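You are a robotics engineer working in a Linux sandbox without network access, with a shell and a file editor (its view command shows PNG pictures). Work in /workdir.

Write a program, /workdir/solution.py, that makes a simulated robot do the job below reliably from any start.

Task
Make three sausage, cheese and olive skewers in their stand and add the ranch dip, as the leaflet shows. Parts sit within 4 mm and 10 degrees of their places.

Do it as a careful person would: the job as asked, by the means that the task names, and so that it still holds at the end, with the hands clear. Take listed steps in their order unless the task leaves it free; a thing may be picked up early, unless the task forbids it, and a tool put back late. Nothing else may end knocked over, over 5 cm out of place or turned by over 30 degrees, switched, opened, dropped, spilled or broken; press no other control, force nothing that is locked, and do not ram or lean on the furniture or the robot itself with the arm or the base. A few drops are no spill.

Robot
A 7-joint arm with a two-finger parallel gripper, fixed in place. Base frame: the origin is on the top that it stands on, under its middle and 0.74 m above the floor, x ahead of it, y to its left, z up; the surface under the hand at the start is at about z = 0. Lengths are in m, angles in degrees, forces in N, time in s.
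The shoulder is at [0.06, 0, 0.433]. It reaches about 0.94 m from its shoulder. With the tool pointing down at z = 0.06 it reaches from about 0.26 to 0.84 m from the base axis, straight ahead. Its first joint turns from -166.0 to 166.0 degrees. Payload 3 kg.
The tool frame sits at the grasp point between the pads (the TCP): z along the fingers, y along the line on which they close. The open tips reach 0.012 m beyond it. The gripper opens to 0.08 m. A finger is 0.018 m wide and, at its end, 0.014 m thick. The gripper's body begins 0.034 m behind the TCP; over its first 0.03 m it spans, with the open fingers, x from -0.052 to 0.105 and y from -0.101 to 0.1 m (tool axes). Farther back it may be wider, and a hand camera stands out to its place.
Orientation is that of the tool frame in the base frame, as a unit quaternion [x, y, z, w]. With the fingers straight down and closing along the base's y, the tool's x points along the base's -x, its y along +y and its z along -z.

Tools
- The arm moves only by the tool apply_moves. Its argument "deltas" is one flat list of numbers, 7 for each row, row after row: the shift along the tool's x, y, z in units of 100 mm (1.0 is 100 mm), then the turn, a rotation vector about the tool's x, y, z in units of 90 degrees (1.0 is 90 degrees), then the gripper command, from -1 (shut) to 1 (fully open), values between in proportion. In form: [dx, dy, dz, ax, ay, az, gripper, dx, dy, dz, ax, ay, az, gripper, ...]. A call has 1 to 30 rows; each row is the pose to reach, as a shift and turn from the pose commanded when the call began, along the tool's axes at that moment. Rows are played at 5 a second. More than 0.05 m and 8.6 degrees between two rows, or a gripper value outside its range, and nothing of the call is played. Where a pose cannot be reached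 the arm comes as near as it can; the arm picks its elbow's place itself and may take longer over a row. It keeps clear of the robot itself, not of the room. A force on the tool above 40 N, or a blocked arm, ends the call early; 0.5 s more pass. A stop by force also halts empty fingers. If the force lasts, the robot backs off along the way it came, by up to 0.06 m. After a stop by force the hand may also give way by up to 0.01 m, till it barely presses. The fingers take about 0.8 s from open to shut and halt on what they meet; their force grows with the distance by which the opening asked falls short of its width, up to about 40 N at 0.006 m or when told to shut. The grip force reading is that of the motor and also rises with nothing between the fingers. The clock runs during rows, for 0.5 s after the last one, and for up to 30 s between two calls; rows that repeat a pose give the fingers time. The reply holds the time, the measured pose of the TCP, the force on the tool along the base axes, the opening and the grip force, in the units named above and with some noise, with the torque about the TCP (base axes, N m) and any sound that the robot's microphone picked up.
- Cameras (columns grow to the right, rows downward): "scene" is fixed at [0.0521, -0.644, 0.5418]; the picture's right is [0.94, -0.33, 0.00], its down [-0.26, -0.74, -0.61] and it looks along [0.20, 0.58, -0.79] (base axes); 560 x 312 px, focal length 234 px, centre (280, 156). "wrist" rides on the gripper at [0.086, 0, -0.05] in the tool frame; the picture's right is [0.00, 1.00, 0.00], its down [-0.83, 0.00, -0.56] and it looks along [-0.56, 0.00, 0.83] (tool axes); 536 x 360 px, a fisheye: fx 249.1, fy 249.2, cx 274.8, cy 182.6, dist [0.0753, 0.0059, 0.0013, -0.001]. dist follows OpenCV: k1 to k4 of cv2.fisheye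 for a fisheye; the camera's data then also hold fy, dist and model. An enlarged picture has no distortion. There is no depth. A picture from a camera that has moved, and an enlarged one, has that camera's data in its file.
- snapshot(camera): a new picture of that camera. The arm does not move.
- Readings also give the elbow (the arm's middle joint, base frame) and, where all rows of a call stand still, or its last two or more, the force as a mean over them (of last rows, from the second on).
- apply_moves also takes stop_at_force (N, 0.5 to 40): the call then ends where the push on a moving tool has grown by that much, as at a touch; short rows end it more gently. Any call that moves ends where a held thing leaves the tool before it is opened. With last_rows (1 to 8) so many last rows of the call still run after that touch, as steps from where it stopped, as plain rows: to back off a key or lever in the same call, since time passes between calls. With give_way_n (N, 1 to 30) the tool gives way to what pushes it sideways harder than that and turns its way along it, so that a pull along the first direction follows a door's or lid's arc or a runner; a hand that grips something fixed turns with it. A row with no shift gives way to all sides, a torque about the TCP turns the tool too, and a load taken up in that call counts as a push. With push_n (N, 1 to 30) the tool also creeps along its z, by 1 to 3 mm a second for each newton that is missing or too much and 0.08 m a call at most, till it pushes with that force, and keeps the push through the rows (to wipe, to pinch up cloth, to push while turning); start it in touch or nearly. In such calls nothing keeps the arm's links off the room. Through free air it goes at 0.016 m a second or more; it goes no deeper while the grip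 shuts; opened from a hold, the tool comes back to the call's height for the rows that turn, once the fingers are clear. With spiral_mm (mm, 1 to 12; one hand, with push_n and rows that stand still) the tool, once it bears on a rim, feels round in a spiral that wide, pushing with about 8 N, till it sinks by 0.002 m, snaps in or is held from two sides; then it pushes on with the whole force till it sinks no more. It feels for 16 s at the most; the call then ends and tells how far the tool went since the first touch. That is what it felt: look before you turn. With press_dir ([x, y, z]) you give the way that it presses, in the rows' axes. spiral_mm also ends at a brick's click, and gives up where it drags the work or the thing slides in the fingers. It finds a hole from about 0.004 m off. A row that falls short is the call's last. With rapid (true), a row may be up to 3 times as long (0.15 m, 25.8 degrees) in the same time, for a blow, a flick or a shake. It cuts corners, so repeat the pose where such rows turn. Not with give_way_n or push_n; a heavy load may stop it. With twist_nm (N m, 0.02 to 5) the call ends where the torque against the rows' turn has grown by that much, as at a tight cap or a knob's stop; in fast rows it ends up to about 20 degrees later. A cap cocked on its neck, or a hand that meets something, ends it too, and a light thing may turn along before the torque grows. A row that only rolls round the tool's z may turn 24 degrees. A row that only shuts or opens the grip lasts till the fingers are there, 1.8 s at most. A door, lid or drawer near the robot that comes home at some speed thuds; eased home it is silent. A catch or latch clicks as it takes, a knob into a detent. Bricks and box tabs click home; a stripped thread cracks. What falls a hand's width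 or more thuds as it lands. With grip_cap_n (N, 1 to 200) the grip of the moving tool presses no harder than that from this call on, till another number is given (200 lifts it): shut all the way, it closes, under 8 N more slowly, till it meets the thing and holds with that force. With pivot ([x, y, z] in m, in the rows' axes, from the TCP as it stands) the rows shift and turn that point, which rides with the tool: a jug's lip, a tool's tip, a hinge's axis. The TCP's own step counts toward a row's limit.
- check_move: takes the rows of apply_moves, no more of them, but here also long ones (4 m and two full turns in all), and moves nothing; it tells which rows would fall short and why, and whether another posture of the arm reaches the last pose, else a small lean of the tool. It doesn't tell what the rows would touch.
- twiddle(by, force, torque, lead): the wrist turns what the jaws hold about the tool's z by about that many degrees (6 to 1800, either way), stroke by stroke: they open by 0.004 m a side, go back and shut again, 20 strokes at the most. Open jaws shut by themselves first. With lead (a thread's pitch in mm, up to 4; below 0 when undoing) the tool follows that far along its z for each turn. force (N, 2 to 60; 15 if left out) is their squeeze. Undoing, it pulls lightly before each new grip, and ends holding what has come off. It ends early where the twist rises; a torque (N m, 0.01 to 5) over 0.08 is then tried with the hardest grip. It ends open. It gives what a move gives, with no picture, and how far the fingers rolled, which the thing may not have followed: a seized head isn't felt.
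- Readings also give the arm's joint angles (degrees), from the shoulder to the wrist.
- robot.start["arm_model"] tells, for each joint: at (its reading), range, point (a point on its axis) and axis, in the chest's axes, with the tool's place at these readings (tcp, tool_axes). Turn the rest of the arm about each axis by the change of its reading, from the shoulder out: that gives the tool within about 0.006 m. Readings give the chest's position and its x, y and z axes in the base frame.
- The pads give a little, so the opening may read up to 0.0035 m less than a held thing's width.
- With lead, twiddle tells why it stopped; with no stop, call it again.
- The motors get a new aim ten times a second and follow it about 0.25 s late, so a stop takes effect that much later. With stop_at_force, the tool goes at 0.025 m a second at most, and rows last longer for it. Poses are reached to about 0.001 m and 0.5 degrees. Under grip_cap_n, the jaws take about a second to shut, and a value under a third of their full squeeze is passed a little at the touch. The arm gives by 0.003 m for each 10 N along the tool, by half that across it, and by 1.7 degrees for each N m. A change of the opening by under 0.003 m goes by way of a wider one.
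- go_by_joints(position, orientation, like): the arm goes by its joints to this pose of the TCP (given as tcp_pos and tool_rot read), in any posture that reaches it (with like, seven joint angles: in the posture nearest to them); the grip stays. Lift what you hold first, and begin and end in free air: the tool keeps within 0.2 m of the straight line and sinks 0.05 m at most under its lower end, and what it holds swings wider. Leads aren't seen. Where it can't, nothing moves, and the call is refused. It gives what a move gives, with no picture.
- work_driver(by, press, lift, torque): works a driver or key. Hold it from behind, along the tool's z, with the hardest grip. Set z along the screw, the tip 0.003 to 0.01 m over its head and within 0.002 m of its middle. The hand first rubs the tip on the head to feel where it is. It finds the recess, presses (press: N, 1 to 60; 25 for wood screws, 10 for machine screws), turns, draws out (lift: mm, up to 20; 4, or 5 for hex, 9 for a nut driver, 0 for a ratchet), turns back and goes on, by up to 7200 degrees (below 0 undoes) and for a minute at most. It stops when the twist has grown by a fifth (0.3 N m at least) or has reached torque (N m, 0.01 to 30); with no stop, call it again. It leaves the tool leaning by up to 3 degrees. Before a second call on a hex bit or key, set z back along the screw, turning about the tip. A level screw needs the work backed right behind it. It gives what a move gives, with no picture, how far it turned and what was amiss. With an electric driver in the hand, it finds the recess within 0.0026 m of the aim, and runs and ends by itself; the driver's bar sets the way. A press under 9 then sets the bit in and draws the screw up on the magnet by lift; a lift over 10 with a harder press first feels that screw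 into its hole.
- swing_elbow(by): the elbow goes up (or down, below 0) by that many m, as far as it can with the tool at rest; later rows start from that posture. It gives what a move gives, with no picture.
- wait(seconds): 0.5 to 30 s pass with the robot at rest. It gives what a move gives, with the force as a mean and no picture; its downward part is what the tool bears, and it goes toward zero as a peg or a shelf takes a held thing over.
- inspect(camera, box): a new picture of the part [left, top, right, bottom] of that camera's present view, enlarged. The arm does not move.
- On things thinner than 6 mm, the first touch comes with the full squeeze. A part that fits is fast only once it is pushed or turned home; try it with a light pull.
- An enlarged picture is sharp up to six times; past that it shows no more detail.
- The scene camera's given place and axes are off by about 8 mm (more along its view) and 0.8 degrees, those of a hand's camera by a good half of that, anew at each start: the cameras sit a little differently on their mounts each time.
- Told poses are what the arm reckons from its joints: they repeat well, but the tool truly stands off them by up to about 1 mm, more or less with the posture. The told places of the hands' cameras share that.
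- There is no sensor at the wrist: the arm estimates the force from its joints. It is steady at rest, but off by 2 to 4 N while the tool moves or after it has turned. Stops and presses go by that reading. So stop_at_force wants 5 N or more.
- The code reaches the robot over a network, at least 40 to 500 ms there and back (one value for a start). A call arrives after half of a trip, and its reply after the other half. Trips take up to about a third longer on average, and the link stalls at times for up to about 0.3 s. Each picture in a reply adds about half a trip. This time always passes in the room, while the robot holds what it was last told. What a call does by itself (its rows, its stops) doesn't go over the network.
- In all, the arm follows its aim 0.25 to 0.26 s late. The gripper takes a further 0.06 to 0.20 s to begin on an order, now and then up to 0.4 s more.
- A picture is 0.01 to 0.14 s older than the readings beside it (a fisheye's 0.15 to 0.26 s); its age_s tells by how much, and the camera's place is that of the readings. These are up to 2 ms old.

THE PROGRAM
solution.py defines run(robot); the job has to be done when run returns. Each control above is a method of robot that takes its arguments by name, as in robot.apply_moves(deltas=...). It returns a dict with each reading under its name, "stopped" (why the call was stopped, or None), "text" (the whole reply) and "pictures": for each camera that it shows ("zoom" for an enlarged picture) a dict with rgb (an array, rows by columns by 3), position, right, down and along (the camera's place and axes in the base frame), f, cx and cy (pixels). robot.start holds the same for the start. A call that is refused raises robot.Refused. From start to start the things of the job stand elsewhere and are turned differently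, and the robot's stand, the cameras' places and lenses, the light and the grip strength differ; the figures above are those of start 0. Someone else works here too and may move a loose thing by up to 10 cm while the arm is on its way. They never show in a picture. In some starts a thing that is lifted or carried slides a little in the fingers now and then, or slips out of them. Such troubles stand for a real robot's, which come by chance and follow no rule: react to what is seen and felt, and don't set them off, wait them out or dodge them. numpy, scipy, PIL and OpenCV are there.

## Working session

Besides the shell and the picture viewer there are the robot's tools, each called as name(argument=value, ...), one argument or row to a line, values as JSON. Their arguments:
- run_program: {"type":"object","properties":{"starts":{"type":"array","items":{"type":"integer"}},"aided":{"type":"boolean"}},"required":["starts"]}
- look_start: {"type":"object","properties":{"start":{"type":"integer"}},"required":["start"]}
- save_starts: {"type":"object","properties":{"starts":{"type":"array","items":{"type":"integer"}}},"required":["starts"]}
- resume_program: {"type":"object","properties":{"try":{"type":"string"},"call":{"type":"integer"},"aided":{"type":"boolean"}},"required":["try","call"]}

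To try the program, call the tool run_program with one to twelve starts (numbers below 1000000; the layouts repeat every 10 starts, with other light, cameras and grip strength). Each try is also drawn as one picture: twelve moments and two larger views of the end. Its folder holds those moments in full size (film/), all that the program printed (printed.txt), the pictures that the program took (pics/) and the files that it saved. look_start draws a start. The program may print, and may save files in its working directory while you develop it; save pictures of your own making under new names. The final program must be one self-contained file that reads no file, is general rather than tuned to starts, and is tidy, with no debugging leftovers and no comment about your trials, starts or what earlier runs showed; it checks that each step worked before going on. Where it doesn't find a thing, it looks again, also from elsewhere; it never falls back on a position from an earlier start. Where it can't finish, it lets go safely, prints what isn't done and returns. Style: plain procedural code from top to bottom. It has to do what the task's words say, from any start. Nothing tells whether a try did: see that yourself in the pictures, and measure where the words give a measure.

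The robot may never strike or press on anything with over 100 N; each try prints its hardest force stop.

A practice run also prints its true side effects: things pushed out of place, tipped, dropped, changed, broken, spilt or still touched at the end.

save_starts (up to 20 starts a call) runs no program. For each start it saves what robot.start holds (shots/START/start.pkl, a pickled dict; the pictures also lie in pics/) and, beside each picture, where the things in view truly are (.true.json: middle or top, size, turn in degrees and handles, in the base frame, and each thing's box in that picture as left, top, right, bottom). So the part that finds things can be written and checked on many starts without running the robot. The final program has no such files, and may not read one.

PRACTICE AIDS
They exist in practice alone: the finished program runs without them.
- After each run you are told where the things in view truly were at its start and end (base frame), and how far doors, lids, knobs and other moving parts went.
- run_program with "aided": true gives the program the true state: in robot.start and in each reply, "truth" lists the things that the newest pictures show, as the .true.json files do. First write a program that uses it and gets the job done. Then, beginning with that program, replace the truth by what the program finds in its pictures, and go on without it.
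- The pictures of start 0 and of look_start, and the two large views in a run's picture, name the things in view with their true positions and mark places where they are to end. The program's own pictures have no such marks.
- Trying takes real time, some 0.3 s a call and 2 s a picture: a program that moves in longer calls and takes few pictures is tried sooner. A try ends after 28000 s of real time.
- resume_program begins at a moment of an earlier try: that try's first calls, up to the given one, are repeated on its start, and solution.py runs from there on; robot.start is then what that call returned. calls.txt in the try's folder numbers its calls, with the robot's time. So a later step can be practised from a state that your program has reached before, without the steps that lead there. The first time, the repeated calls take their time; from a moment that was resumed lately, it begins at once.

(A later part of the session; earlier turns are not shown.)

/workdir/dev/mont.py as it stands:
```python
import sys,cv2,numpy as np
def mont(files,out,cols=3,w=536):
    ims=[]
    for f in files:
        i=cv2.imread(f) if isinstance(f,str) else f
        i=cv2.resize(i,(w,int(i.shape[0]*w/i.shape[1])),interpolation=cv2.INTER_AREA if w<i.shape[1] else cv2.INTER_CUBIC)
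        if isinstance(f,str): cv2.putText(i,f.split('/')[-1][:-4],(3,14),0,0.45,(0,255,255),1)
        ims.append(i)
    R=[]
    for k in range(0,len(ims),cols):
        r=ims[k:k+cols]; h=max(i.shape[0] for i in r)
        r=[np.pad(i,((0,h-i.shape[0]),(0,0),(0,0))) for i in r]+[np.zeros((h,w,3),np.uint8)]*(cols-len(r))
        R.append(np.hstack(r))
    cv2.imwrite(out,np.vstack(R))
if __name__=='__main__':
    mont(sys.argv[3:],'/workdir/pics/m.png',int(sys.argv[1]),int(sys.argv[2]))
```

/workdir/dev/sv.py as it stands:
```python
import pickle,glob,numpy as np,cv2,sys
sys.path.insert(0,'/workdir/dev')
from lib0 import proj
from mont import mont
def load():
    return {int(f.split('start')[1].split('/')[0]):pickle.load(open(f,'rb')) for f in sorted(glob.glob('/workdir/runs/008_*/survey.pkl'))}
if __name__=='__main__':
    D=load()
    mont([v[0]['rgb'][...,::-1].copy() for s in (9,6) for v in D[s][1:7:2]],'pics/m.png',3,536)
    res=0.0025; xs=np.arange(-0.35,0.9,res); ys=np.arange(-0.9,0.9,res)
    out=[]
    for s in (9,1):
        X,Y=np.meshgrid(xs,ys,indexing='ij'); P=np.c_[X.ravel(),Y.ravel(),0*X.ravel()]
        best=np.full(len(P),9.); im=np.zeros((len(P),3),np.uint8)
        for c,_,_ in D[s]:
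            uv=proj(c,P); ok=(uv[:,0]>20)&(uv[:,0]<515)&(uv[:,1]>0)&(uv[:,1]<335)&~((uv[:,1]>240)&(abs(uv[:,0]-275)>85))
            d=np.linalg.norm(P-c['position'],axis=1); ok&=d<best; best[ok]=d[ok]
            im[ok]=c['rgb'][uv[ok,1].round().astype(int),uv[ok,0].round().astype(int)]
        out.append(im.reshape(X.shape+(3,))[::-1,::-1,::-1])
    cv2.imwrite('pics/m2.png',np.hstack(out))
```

View /workdir/pics/m.png

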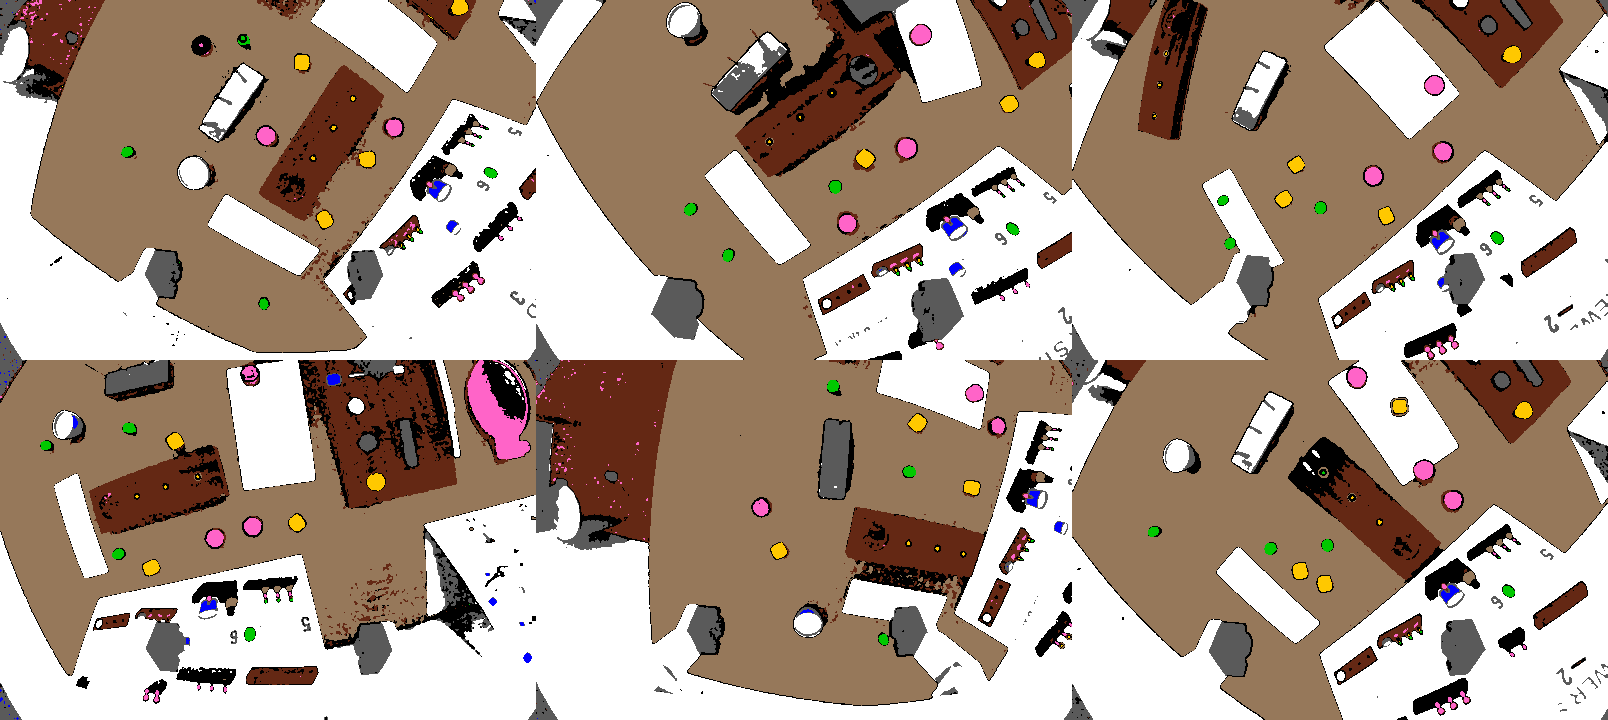

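```bash
cd /workdir; mkdir -p src; cat > src/a_head.py <<'EOF'
"""Make three sausage, cheese and olive skewers in their stand and add the ranch dip.

The hand camera surveys the table and is calibrated on the stand. Then, in the leaflet's order,
the picks go into the sockets, the sausage, cheese and olives go onto the picks and the pot goes
into the recess. Every thing is measured where it lies, again in the fingers and again in its place.

Lengths are in metres and angles in degrees. A pose is a pair (position, 3 x 3 axes).
"""
from types import SimpleNamespace

import cv2
import numpy as np
from scipy import ndimage
from scipy.optimize import least_squares
from scipy.spatial.transform import Rotation

UP = np.array([0.0, 0.0, 1.0])
SHOULDER = np.array([0.06, 0.0, 0.433])
ROBOT_BASE = [((-0.19, -0.14, 0.078), (0.152, 0.20, 0.10)), ((-0.10, -0.10, 0.0), (0.135, 0.10, 0.45))]

SIZE = {"stand": (0.24, 0.08, 0.03), "rest": (0.12, 0.04, 0.025), "pick": (0.0035, 0.0035, 0.105),
        "sausage": (0.03, 0.03, 0.016), "cheese": (0.02, 0.02, 0.02), "olive": (0.021, 0.021, 0.024),
        "pot": (0.05, 0.05, 0.04)}
FOOD = ("sausage", "cheese", "olive")
SOCKETS = (-0.08, -0.03, 0.02)
SOCKET_DEPTH = 0.022
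RECESS, RECESS_RADIUS, RECESS_DEPTH = 0.08, 0.027, 0.02
REST_HOLES = (-0.04, 0.0, 0.04)
REST_DEPTH = 0.02
PLATE_HEIGHT = 0.007
LEAFLET_LEAN = np.radians(63)

CELL = 0.0025
MAP_HALF = 0.92

arm = SimpleNamespace()
world = SimpleNamespace()


class Trouble(Exception):
    """A step did not work; the text says why."""


# ---------------------------------------------------------------- geometry

def unit(v):
    return v / (np.linalg.norm(v, axis=-1, keepdims=True) + 1e-12)


def turn(vector):
    return Rotation.from_rotvec(np.asarray(vector, float), degrees=True).as_matrix()


def turn_onto(a, b):
    """The smallest turn that takes direction a to direction b."""
    axis = np.cross(a, b)
    return turn(unit(axis) * np.degrees(np.arctan2(np.linalg.norm(axis), a @ b)))


def angle_between(a, b):
    return np.degrees(np.arccos(np.clip(unit(a) @ unit(b), -1, 1)))


def wrap(angle, middle=0.0, period=360.0):
    return (angle - middle + period / 2) % period - period / 2 + middle


def heading(v):
    return np.degrees(np.arctan2(v[1], v[0]))


def level(angle):
    return np.array([np.cos(np.radians(angle)), np.sin(np.radians(angle)), 0.0])


def apart(a, b):
    return np.hypot(a[0] - b[0], a[1] - b[1])


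def chain(a, b):
    return a[0] + a[1] @ b[0], a[1] @ b[1]


def undo(a):
    return -a[1].T @ a[0], a[1].T


def carry(pose, points):
    return np.asarray(points, float) @ pose[1].T + pose[0]


def shifted(pose, by):
    return pose[0] + by, pose[1]


def upright(position, yaw=0.0):
    return np.array(position, float), turn(UP * yaw)


def tool_axes(yaw, tilt=0.0):
    """Fingers down and the camera looking along yaw; a positive tilt raises the camera's side."""
    return turn(UP * yaw) @ np.diag([-1.0, 1.0, -1.0]) @ turn([0, tilt, 0])


def yaw_and_tilt(axes):
    yaw = heading(axes[:, 1]) - 90
    return yaw, np.degrees(np.arctan2(-axes[:, 2] @ level(yaw), -axes[2, 2]))


def box_corners(low, high):
    return np.array([[x, y, z] for x in (low[0], high[0]) for y in (low[1], high[1]) for z in (low[2], high[2])])


def box_skin(low, high, spacing):
    """Points on the faces of a box."""
    lines = [np.linspace(a, b, int(np.ceil((b - a) / spacing)) + 1) for a, b in zip(low, high)]
    points = np.stack(np.meshgrid(*lines), -1).reshape(-1, 3)
    return points[(np.isclose(points, low) | np.isclose(points, high)).any(1)]


def finger_boxes(gap):
    boxes = []
    for inner, outer, top, bottom, half in ((0, 0.014, -0.006, 0.0115, 0.009), (0.007, 0.019, -0.014, -0.006, 0.01),
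                                            (0.010, 0.0245, -0.034, -0.014, 0.0105)):
        boxes.append(((-half, gap / 2 + inner, top), (half, gap / 2 + outer, bottom)))
        boxes.append(((-half, -gap / 2 - outer, top), (half, -gap / 2 - inner, bottom)))
    return boxes


EOF
cat > src/b_shapes.py <<'EOF'
# ---------------------------------------------------------------- shapes
# A shape is a table of edge samples: point, tangent, the two faces' normals, sharpness and weight.

def samples(points, tangents, face_a, face_b, sharp, weight=1.0):
    columns = [np.broadcast_to(np.asarray(v, float), points.shape) for v in (points, tangents, face_a, face_b)]
    return np.column_stack(columns + [np.full(len(points), float(sharp)), np.full(len(points), weight)])


def circle(count):
    a = np.arange(count) * 2 * np.pi / count
    return np.c_[np.cos(a), np.sin(a), 0 * a], np.c_[-np.sin(a), np.cos(a), 0 * a]


def rim(centre, radius, normal=UP, count=24, weight=1.0):
    out, along = circle(count)
    return samples(np.asarray(centre) + radius * out, along, normal, normal, True, weight)


def revolved(profile, spacing, count=48):
    """A convex body of revolution from its (radius, z) corners, listed upward."""
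    out, along = circle(count)
    profile = np.array(profile, float)
    slopes = unit(np.diff(profile, axis=0))
    normals = [np.array([0.0, -1.0])] + [np.array([dz, -dr]) for dr, dz in slopes] + [np.array([0.0, 1.0])]
    parts = []
    for k, (radius, z) in enumerate(profile):
        below, above = normals[k], normals[k + 1]
        parts.append(samples(radius * out + z * UP, along, below[0] * out + below[1] * UP,
                             above[0] * out + above[1] * UP, below @ above < 0.75))
    for k, (dr, dz) in enumerate(slopes):
        steps = int(np.ceil(np.linalg.norm(profile[k + 1] - profile[k]) / spacing))
        sides = [dz * (out + side * np.pi / count * along) - dr * UP for side in (-1, 1)]
        for share in (np.arange(steps) + 0.5) / steps:
            radius, z = profile[k] + share * (profile[k + 1] - profile[k])
            parts.append(samples(radius * out + z * UP, dr * out + dz * UP, sides[0], sides[1], False))
    return np.vstack(parts)


def block(size, spacing):
    half, eye, parts = np.array(size) / 2, np.eye(3), []
    for k in range(3):
        a, b = eye[(k + 1) % 3], eye[(k + 2) % 3]
        steps = int(np.ceil(size[k] / spacing))
        line = np.outer((np.arange(steps) + 0.5) / steps - 0.5, eye[k] * size[k])
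        parts += [samples(line + (i * a + j * b) * half, eye[k], i * a, j * b, True) for i in (-1, 1) for j in (-1, 1)]
    return np.vstack(parts)


def hole_rims(kind, radius):
    return [rim(side * UP * SIZE[kind][2] / 2, radius, side * UP) for side in (-1, 1)]


def make_shapes():
    sockets = [rim((x, 0, 0.015), radius, count=20) for x in SOCKETS for radius in (0.005, 0.0021)]
    olive = [(0.0068, -0.012), (0.0096, -0.0066), (0.0105, 0.0), (0.0096, 0.0066), (0.0068, 0.012)]
    return {
        "stand": np.vstack([block(SIZE["stand"], 0.005), rim((RECESS, 0, 0.015), RECESS_RADIUS, count=40)] + sockets),
        "socket": np.vstack([rim((0, 0, 0), 0.005, count=40), rim((0, 0, 0), 0.0021, count=40)]),
        "rest": block(SIZE["rest"], 0.004),
        "pick": revolved([(0.00175, -0.0525), (0.00175, 0.0425), (0.0006, 0.0525)], 0.001, 32),
        "sausage": np.vstack([revolved([(0.015, -0.008), (0.015, 0.008)], 0.002)] + hole_rims("sausage", 0.0035)),
        "cheese": np.vstack([block(SIZE["cheese"], 0.002)] + hole_rims("cheese", 0.0025)),
        "olive": np.vstack([revolved(olive, 0.0015)] + hole_rims("olive", 0.0035)),
        "pot": np.vstack([revolved([(0.023, -0.02), (0.025, 0.02)], 0.004), rim((0, 0, 0.02), 0.023, count=48)]),
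    }


SHAPES = make_shapes()


EOF
cat > src/c_vision.py <<'EOF'
# ---------------------------------------------------------------- pictures
# A view is a picture of the hand camera with the tool's pose and opening at that moment.

def camera_pose(view):
    return chain(view["tool"], arm.mount)


def project(view, points, camera=None):
    """Pixels of points given in the base frame, or in the frame in which the camera's pose is given."""
    position, axes = camera_pose(view) if camera is None else camera
    x, y, z = np.moveaxis((np.asarray(points, float) - position) @ axes, -1, 0)
    if "dist" in view:
        off = np.hypot(x, y) + 1e-9
        angle = np.minimum(np.arctan2(off, z), 1.6)
        scale = angle * np.polyval(list(view["dist"][::-1]) + [1.0], angle ** 2) / off
    else:
        scale = 1 / np.maximum(z, 1e-3)
    return np.stack([view["cx"] + view["f"] * x * scale, view["cy"] + view.get("fy", view["f"]) * y * scale], -1)


def lookup(image, pixels):
    pixels = pixels.astype(np.float32)
    return cv2.remap(image, pixels[..., 0], pixels[..., 1], cv2.INTER_LINEAR, borderValue=0)


def free_pixels(view):
    """1 where the picture shows the room, 0 where it shows the hand or nothing."""
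    if "free" not in view:
        free = np.ones(view["rgb"].shape[:2], np.float32)
        for low, high in finger_boxes(view["gap"]):
            pixels = project(view, box_corners(np.array(low) - arm.slack, np.array(high) + arm.slack), arm.mount)
            cv2.fillConvexPoly(free, cv2.convexHull(np.clip(pixels, -3000, 3000).astype(np.int32)), 0)
        if "dist" in view:
            rows, columns = np.indices(free.shape)
            free[(rows > 0.92 * len(free)) | (np.hypot(columns - view["cx"], rows - view["cy"]) > 1.08 * view["f"])] = 0
        view["free"] = free
    return view["free"]


def log_colours(view):
    """Per pixel: log red/green, log green/blue and log green."""
    smooth = cv2.GaussianBlur(view["rgb"].astype(np.float32), (0, 0), 0.7 if "dist" in view else 1.5)
    r, g, b = cv2.split(np.log(smooth + 4))
    return np.dstack([r - g, g - b, g])


def table_colour(views):
    pixels = np.vstack([log_colours(view)[free_pixels(view) > 0] for view in views])
    a, b, light = pixels.T
    wood = pixels[(a > 0.05) & (a < 0.45) & (b > 0.18) & (b < 0.7) & (light > np.median(light) - 0.35)]
    return np.median(wood, axis=0)


def colour_mask(view, kind):
    """1 where a pixel has the colour of that kind of thing, judged against the table's colour."""
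    if "tones" not in view:
        view["tones"] = (log_colours(view) - world.table_colour).astype(np.float32)
    a, b, light = cv2.split(view["tones"])
    rules = {
        "table": lambda: (abs(a) < 0.075) & (b > -0.11) & (b < 0.16) & (light > -0.55),
        "paper": lambda: (a + b < -0.22) & (light > -0.6),
        "stand": lambda: (light < -0.28) & (a + b > -0.33) & (a - b > 0.02),
        "rest": lambda: (a + b < -0.3) & (light < 0.05),
        "sausage": lambda: (a - b > 0.24) & (a > 0.1) & ((light > -0.5) | (a > 0.27)),
        "cheese": lambda: (b > 0.26) & (a > 0.03) & (b > a + 0.12),
        "olive": lambda: (a < -0.07) & (b > 0.05),
        "pot": lambda: (a + b < -0.42) & (light < 0.15),
        "dip": lambda: (a + b < -0.2) & (light > 0.05),
    }
    return rules[kind]().astype(np.float32)


def edge_maps(view, blur):
    """For 12 directions, how near each pixel is to an edge of that direction (0 to 1)."""
    if "edges" not in view:
        r, g, b = cv2.split(np.sqrt(view["rgb"].astype(np.float32) + 4))
        image = cv2.GaussianBlur(np.dstack([(r + g + b) / 3, r - g, (r + g) / 2 - b]), (0, 0), 0.7 if "dist" in view else 1.3)
        gx, gy = cv2.Sobel(image, -1, 1, 0, scale=0.125), cv2.Sobel(image, -1, 0, 1, scale=0.125)
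        xx, xy, yy = (gx * gx).sum(2), (gx * gy).sum(2), (gy * gy).sum(2)
        angle = 0.5 * np.arctan2(2 * xy, xx - yy)
        strength = np.sqrt(0.5 * (xx + yy + np.hypot(xx - yy, 2 * xy)))
        normal = np.dstack([np.cos(angle), np.sin(angle)])
        grid = np.dstack(np.indices(strength.shape)[::-1])
        before, after = lookup(strength, grid - normal), lookup(strength, grid + normal)
        crest = (strength > before) & (strength >= after)
        crest[[0, 1, -2, -1]] = crest[:, [0, 1, -2, -1]] = False
        offset = (after - before)[crest] / (2 * (2 * strength - before - after)[crest] + 1e-9)
        x, y = (grid[crest] + offset[:, None] * normal[crest]).T
        weight = strength[crest] ** 3 / (strength[crest] ** 3 + max(0.05, 2.8 * np.median(strength)) ** 3)
        maps = np.zeros((12,) + strength.shape, np.float32)
        for k in range(12):
            share = weight * np.clip(1.9 - abs(wrap(np.degrees(angle[crest]) - 15 * k, period=180)) / 15, 0, 1)
            on = share > 0.02
            for dx in (0, 1):
                for dy in (0, 1):
                    col, row = x[on].astype(int) + dx, y[on].astype(int) + dy
                    np.add.at(maps[k], (row, col), share[on] * (1 - abs(col - x[on])) * (1 - abs(row - y[on])))
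        view["edges"] = {0: maps}
    if blur not in view["edges"]:
        spread = [cv2.GaussianBlur(m, (0, 0), blur) for m in view["edges"][0]]
        view["edges"][blur] = np.tanh(np.vstack(spread) * blur * 3.0) * np.tile(free_pixels(view), (12, 1))
    return view["edges"][blur]


def outline(shape, pose, view, camera):
    """The shape's edge samples that show in the view: their points, direction numbers and weights."""
    sight = carry(undo(pose), camera[0]) - shape[:, :3]
    front_a, front_b = (sight * shape[:, 6:9]).sum(1) > 0, (sight * shape[:, 9:12]).sum(1) > 0
    shown = shape[(front_a != front_b) | (front_a & (shape[:, 12] > 0))]
    pixels = project(view, carry(pose, shown[:, :3]), camera)
    step = project(view, carry(pose, shown[:, :3] + 1e-4 * shown[:, 3:6]), camera) - pixels
    direction = np.round(np.degrees(np.arctan2(step[:, 0], -step[:, 1])) / 15).astype(int) % 12
    seen = lookup(free_pixels(view), pixels[None])[0] > 0.5 if len(shown) else np.zeros(0, bool)
    return shown[seen, :3], direction[seen], shown[seen, 13]


def fit(shape, pose, views, shift, tilt=(0, 0, 0), pivot=(0, 0, 0), in_hand=False, rounds=12):
    """Move a shape until its outline lies on the views' edges; gives its pose and the share that does (0 to 1).

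    shift and tilt are the doubts about the pose: along the frame's axes, and about the shape's own
    axes through pivot. With in_hand the pose is in the tool's frame.
    """
    doubt = np.r_[np.broadcast_to(shift, 3), tilt].astype(float)
    free, pivot = doubt > 0, np.asarray(pivot, float)
    cameras = [arm.mount if in_hand else camera_pose(view) for view in views]

    def poses_of(changes):
        full = np.zeros((len(changes), 6))
        full[:, free] = changes * doubt[free]
        axes = pose[1] @ turn(full[:, 3:])
        return pose[0] + full[:, :3] + pose[1] @ pivot - axes @ pivot, axes

    def support(changes, blur=None):
        positions, axes = poses_of(changes)
        total, count = np.zeros(len(changes)), 0.0
        for view, camera in zip(views, cameras):
            points, direction, weight = outline(shape, (positions[0], axes[0]), view, camera)
            if len(points) < 4:
                continue
            pixels = project(view, points @ axes.transpose(0, 2, 1) + positions[:, None], camera)
            scatter = np.sqrt(np.median(((pixels - pixels[0]) ** 2).sum(2)))
            maps = edge_maps(view, blur or 2 ** int(np.clip(np.round(np.log2(scatter / 2.5 + 0.01)), 0, 3)))
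            rows = len(maps) // 12
            pixels[..., 1] = np.clip(pixels[..., 1], 0, rows - 1) + direction * rows
            total += lookup(maps, pixels) @ weight
            count += weight.sum()
        return total / max(count, 0.25 * len(shape) ** 0.8)

    best, spread = np.zeros(free.sum()), np.eye(free.sum())
    for _ in range(rounds if free.any() else 0):
        changes = np.vstack([best, best + world.random.standard_normal((80 + 60 * len(best), len(best))) @ np.linalg.cholesky(spread).T])
        merit = support(changes) - 0.004 * (changes ** 2).sum(1)
        top = changes[np.argsort(-merit)[:len(changes) // 12]]
        best = top[:len(top) // 2].mean(0)
        spread = 0.8 * (top - best).T @ (top - best) / len(top) + 0.2 * spread
    positions, axes = poses_of(best[None])
    return (positions[0], axes[0]), support(best[None], 1)[0]


# ---------------------------------------------------------------- finding things

def ground_grid(centre, half, z):
    line = np.arange(-half, half + CELL / 2, CELL)
    x, y = np.meshgrid(centre[0] + line, centre[1] + line, indexing="ij")
    return np.dstack([x, y, np.full_like(x, z)])


def from_above(view, grid, *kinds):
    """Where the view sees the grid's points, and its colour masks there."""
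    pixels = project(view, grid)
    sight = grid - camera_pose(view)[0]
    seen = (lookup(free_pixels(view), pixels) > 0.9) & (np.hypot(sight[..., 0], sight[..., 1]) < -2.2 * sight[..., 2])
    return [seen] + [lookup(colour_mask(view, kind), pixels) * seen for kind in kinds]


def stencil(inside, outer, yaw=None):
    """A kernel that averages between two outlines: circles of these radii, or rectangles of these half sizes."""
    x, y, _ = np.moveaxis(ground_grid((0, 0), np.ceil(np.linalg.norm(outer) / CELL) * CELL, 0), -1, 0)
    if yaw is None:
        mask = (np.hypot(x, y) >= inside) & (np.hypot(x, y) < outer)
    else:
        c, s, _ = level(yaw)
        u, v = abs(c * x + s * y), abs(c * y - s * x)
        mask = (u < outer[0]) & (v < outer[1]) & ((u >= inside[0]) | (v >= inside[1]))
    return (mask / mask.sum()).astype(np.float32)


def peaks(score, grid, floor, spacing):
    top = (score == ndimage.maximum_filter(score, int(spacing / CELL) | 1)) & (score > floor)
    found = []
    for i, j in sorted(zip(*np.nonzero(top)), key=lambda cell: -score[cell]):
        if all(apart(grid[i, j], grid[cell]) > spacing / 2 for cell in found):
            found.append((i, j))
    return found


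def spot_round(kind, views, centre, half):
    """Likely places of a piece of food or the pot, best first, as (position, score)."""
    radius, height = SIZE[kind][0] / 2, SIZE[kind][2]
    grid = ground_grid(centre, half, 0.038 if kind == "pot" else 0.015)
    scores = [np.zeros(grid.shape[:2], np.float32)]
    for view in views:
        if kind == "pot":
            _, blue, dip = from_above(view, grid, "pot", "dip")
            ring = cv2.filter2D(cv2.dilate(blue, np.ones((2, 2))), -1, stencil(0.021, 0.027))
            scores.append(np.minimum(2 * ring, cv2.filter2D(dip, -1, stencil(0, 0.019))) - 0.5 * cv2.filter2D(dip, -1, stencil(0.025, 0.029)))
        else:
            _, mask = from_above(view, grid, kind)
            scores.append(cv2.filter2D(mask, -1, stencil(0, radius)) - 1.5 * cv2.filter2D(mask, -1, stencil(radius + 0.006, radius + 0.012)))
    score = np.sort(scores, axis=0)[-min(len(views), 2):].mean(0)
    return [(np.r_[grid[cell][:2], height / 2], score[cell]) for cell in peaks(score, grid, 0.25, 3.2 * radius)
            if wall_distance(grid[cell]) > 0]


def spot_block(kind, views, centre, half):
    """The pose of the stand or the pick rest and how well its edges fit, or None."""
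    grid = ground_grid(centre, half, SIZE[kind][2])
    layers = [from_above(view, grid, kind) for view in views]
    mask = (sum(layer[1] for layer in layers) / np.maximum(sum(layer[0] * 1.0 for layer in layers), 1)).astype(np.float32)
    half_size, yaws = np.array(SIZE[kind][:2]) / 2, np.arange(0, 180, 5)
    scores = np.array([cv2.filter2D(mask, -1, stencil((0, 0), half_size, yaw))
                       - cv2.filter2D(mask, -1, stencil(half_size + 0.005, half_size + 0.025, yaw)) for yaw in yaws])
    tried = []
    for cell in [c for c in peaks(scores.max(0), grid, 0.3, 0.08) if wall_distance(grid[c]) > 0][:4]:
        position, yaw = np.r_[grid[cell][:2], SIZE[kind][2] / 2], yaws[scores[:, cell[0], cell[1]].argmax()]
        for view in sorted(views, key=lambda v: apart(camera_pose(v)[0], position))[:2]:
            for flip in (0, 180) if kind == "stand" else (0,):
                pose, merit = fit(SHAPES[kind], upright(position, yaw + flip), [view], (0.006, 0.006, arm.slack), (0, 0, 3), rounds=9)
                tried.append((merit + 0.5 * scores[:, cell[0], cell[1]].max(), merit, (np.r_[pose[0][:2], position[2]], pose[1])))
    return max(tried, key=lambda t: t[0])[:0:-1] if tried else None


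def map_room(views):
    """Distance maps to what is on the table besides the job's things: tall (leaflets, walls), low and flat (plates)."""
    grid = ground_grid((0, 0), MAP_HALF, 0)
    seen, table, paper = np.sum([from_above(view, grid, "table", "paper") for view in views], axis=0)
    covered = (seen > 0) & (table < np.maximum(0.5, 0.3 * seen))
    white = (paper > 0.5 * seen) & (seen > 0)

    def grown(mask, by):
        return ndimage.distance_transform_edt(~mask) * CELL <= by if mask.any() else mask

    def wider_than(mask, width):
        return grown(~grown(~mask, width / 2), 0.7 * width) & mask

    beyond = (seen == 0) & (np.hypot(grid[..., 0], grid[..., 1]) > 0.6)
    sheet = ~grown(~grown(white, 0.04), 0.04)
    open_table = grown(~grown(covered | (seen == 0), 0.004), 0.004)
    blots, _ = ndimage.label(open_table)
    open_table &= np.bincount(blots.ravel())[blots] * CELL ** 2 > 0.004
    tall = wider_than((sheet & ~open_table) | beyond, 0.13) & ~beyond
    low = wider_than(covered & ~white & ~tall, 0.125)
    flat = wider_than(~grown(~grown(white & covered, 0.012), 0.012) & ~tall, 0.055)
    world.maps = {name: ((ndimage.distance_transform_edt(~mask) - ndimage.distance_transform_edt(mask)) * CELL
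                         if mask.any() else np.ones(mask.shape)) for name, mask in (("tall", tall), ("low", low), ("flat", flat))}


def wall_distance(points, name="tall"):
    """Level distance to the nearest thing of that map; below zero inside it."""
    cells = np.clip(np.round((np.asarray(points)[..., :2] + MAP_HALF) / CELL).astype(int), 0, len(world.maps[name]) - 1)
    return world.maps[name][cells[..., 0], cells[..., 1]]


EOF
cat > dev/t1.py <<'EOF'
import sys,time; sys.path.insert(0,'dev')
from sv import load,mont
exec(open('src/a_head.py').read()+open('src/b_shapes.py').read()+open('src/c_vision.py').read())
D=load(); out=[]
N={'sausage':'sausage slice','cheese':'cheese cube','olive':'green olive','pot':'ranch pot','stand':'skewer stand','rest':'pick rest'}
for s,V in D.items():
    t0=time.time()
    world.random=np.random.default_rng(0); arm.slack=0.005
    views=[]
    for c,tr,r in V:
        tool=(np.array(r['tcp_pos']),Rotation.from_quat(r['tool_rot']).as_matrix()); told=(c['position'],np.c_[c['right'],c['down'],c['along']])
        if not views: arm.mount=chain(undo(tool),told)
        views.append(dict(c,tool=chain(told,undo(arm.mount)),gap=0.08))
    world.table_colour=table_colour(views); map_room(views)
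    T={}
    for _,tr,_ in V:
        for t in tr: T.setdefault(t['name'],{})[tuple(t['centre'])]=t
    line=f'{s}: '
    for k in ('stand','rest'):
        r=spot_block(k,views,(0,0),0.8); t=list(T[N[k]].values())[0]
        line+=f"{k} e{apart(r[0][0],t['centre'])*1000:.0f} y{wrap(heading(r[0][1][:,0])-t['yaw'],period=360 if k=='stand' else 180):.0f} m{r[1]:.2f} | "
    for k in ('sausage','cheese','olive','pot'):
        line+=k[0]+': '
        for p,sc in spot_round(k,views,(0,0),0.85)[:6]:
            e=min(apart(p,c) for c in T[N[k]]) if N[k] in T else 9
            line+=f"{sc:.2f}"+(f"({e*1000:.0f}) " if e<0.015 else f"X[{p[0]:.2f},{p[1]:.2f}] ")
    print(line,'%.0fs'%(time.time()-t0),flush=True)
    im=np.dstack([(world.maps[n]<0)*255 for n in ('flat','low','tall')]).astype(np.uint8)
    for n,d in T.items():
        for c,t in d.items():
            if 'leaflet' in n:
                q=carry(upright(c,t['yaw']),box_corners(-np.array(t['size'])/2,np.array(t['size'])/2))[[0,2,6,4]]
                cv2.polylines(im,[((q[:,1::-1]+MAP_HALF)/CELL).astype(np.int32)],True,(255,255,255),1)
            else: cv2.circle(im,tuple(((np.array(c[1::-1])+MAP_HALF)/CELL).astype(int)),3,(0,255,255),-1)
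    out.append(im[::-1,::-1].copy()[:560])
mont(out,'pics/m.png',4,400)
EOF
python3 dev/t1.py
```

```text
0: stand e4 y-1 m0.51 | rest e3 y-0 m0.68 | s: 0.94(13) 0.91(6) 0.90(9) 0.40X[0.38,0.29] 0.39X[0.19,0.35] 0.35X[0.38,0.35] c: 0.98X[0.39,0.02] 0.97(5) 0.96(9) 0.93(8) o: 0.82(5) 0.79(6) 0.78X[0.32,-0.58] p: 0.86(15) 0.47X[0.46,-0.38] 0.45X[-0.40,-0.43] 0.43X[-0.31,-0.44] 0.40X[0.25,0.46] 0.27X[0.22,0.16]  26s
1: stand e6 y-0 m0.51 | rest e5 y1 m0.64 | s: 0.97(6) 0.94(5) 0.86(4) 0.44X[0.02,0.53] 0.41X[-0.12,0.39] 0.27X[0.06,0.49] c: 0.96X[0.26,0.30] 0.95(2) 0.92(5) 0.86(6) o: 0.85(5) 0.84(9) 0.83(7) p: 0.95(4) 0.57X[-0.16,0.51] 0.37X[0.07,-0.59] 0.33X[0.04,0.27] 0.31X[-0.01,-0.63]  27s
12: stand e4 y-0 m0.50 | rest e3 y-0 m0.74 | s: 0.98(1) 0.96(2) 0.90(1) 0.32X[0.38,0.37] 0.29X[0.39,0.31] c: 1.00(3) 0.99(1) 0.97(5) 0.82X[0.39,0.03] o: 1.00(5) 0.89(8) 0.89(1) p: 0.99(3) 0.42X[-0.41,-0.44] 0.41X[-0.33,-0.44] 0.35X[0.25,0.46] 0.25X[0.22,0.16]  36s
13: stand e2 y0 m0.52 | rest e3 y0 m0.73 | s: 0.98(2) 0.94(7) 0.83(4) 0.38X[-0.14,0.38] 0.29X[0.01,0.53] 0.27X[-0.09,0.34] c: 0.98(3) 0.96(2) 0.92(2) 0.84X[0.26,0.30] o: 0.89(4) 0.87(2) 0.85(5) p: 1.00(4) 0.40X[0.05,-0.61] 0.37X[0.19,0.50] 0.35X[0.03,0.27] 0.30X[-0.16,0.48] 0.28X[0.11,-0.54]  32s
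15: stand e4 y1 m0.50 | rest e3 y1 m0.77 | s: 0.98(1) 0.98(6) 0.95(6) 0.34X[0.17,0.42] 0.33X[0.38,0.36] 0.30X[0.38,0.40] c: 0.99(0) 0.99(2) 0.98(2) 0.78X[0.39,0.08] o: 0.82(3) 0.82(3) 0.80(5) p: 0.99(3) 0.60X[0.24,0.52] 0.41X[-0.36,-0.42] 0.35X[-0.44,-0.40] 0.32X[0.20,0.22] 0.27X[0.62,0.14]  31s
17: stand e6 y-0 m0.44 | rest e7 y-0 m0.65 | s: 0.92(3) 0.90(1) 0.85(8) 0.37X[0.38,0.40] 0.26X[0.38,0.34] c: 0.96(10) 0.94X[0.39,0.07] 0.93(10) 0.92(11) o: 0.83(1) 0.75(11) 0.69X[0.40,-0.58] p: 0.96(3) 0.45X[-0.41,-0.41] 0.43X[-0.34,-0.42] 0.34X[0.25,0.49]  28s
18: stand e3 y-0 m0.47 | rest e4 y-0 m0.64 | s: 0.98(2) 0.98(3) 0.97(2) 0.30X[0.38,0.31] 0.27X[0.38,0.37] c: 0.99(3) 0.96(4) 0.90(5) 0.78X[0.39,0.03] o: 0.89(3) 0.88(2) 0.87(2) p: 0.98(3) 0.43X[-0.34,-0.44] 0.35X[0.59,0.70] 0.26X[0.28,0.17]  27s
4: stand e2 y-0 m0.46 | rest e0 y0 m0.71 | s: 0.99(3) 0.96(3) 0.88(5) 0.50X[0.38,0.31] 0.30X[0.30,0.27] 0.29X[0.17,0.36] c: 1.00(0) 0.98(3) 0.91(3) 0.76X[0.39,0.03] o: 0.89(5) 0.87(5) 0.85(7) p: 1.00(1) 0.40X[-0.39,-0.44] 0.39X[-0.31,-0.43] 0.36X[0.24,0.48]  26s
6: stand e2 y0 m0.42 | rest e1 y1 m0.67 | s: 0.99(7) 0.97(9) 0.63(11) 0.51X[-0.50,0.17] 0.28X[-0.43,0.17] 0.26X[-0.50,0.38] c: 0.96(4) 0.96(2) 0.92(6) 0.78X[-0.13,0.40] 0.66X[-0.15,0.40] o: 0.90(14) 0.87(12) 0.83X[0.51,0.39] p: 0.98(3) 0.57X[0.00,0.27] 0.40X[-0.58,0.23] 0.39X[0.44,-0.39] 0.27X[-0.28,0.19]  26s
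9: stand e6 y0 m0.50 | rest e7 y1 m0.71 | s: 0.94(2) 0.94(2) 0.93(5) 0.35X[0.18,0.37] 0.31X[0.18,0.31] 0.31X[0.38,0.36] c: 0.98(7) 0.95(7) 0.93X[0.40,0.03] 0.90(9) o: 0.83(8) 0.82(7) 0.82(4) p: 0.63X[0.39,-0.64] 0.56X[0.25,0.47] 0.44X[-0.29,-0.43] 0.43X[-0.37,-0.44] 0.33X[0.22,0.17]  26s
```

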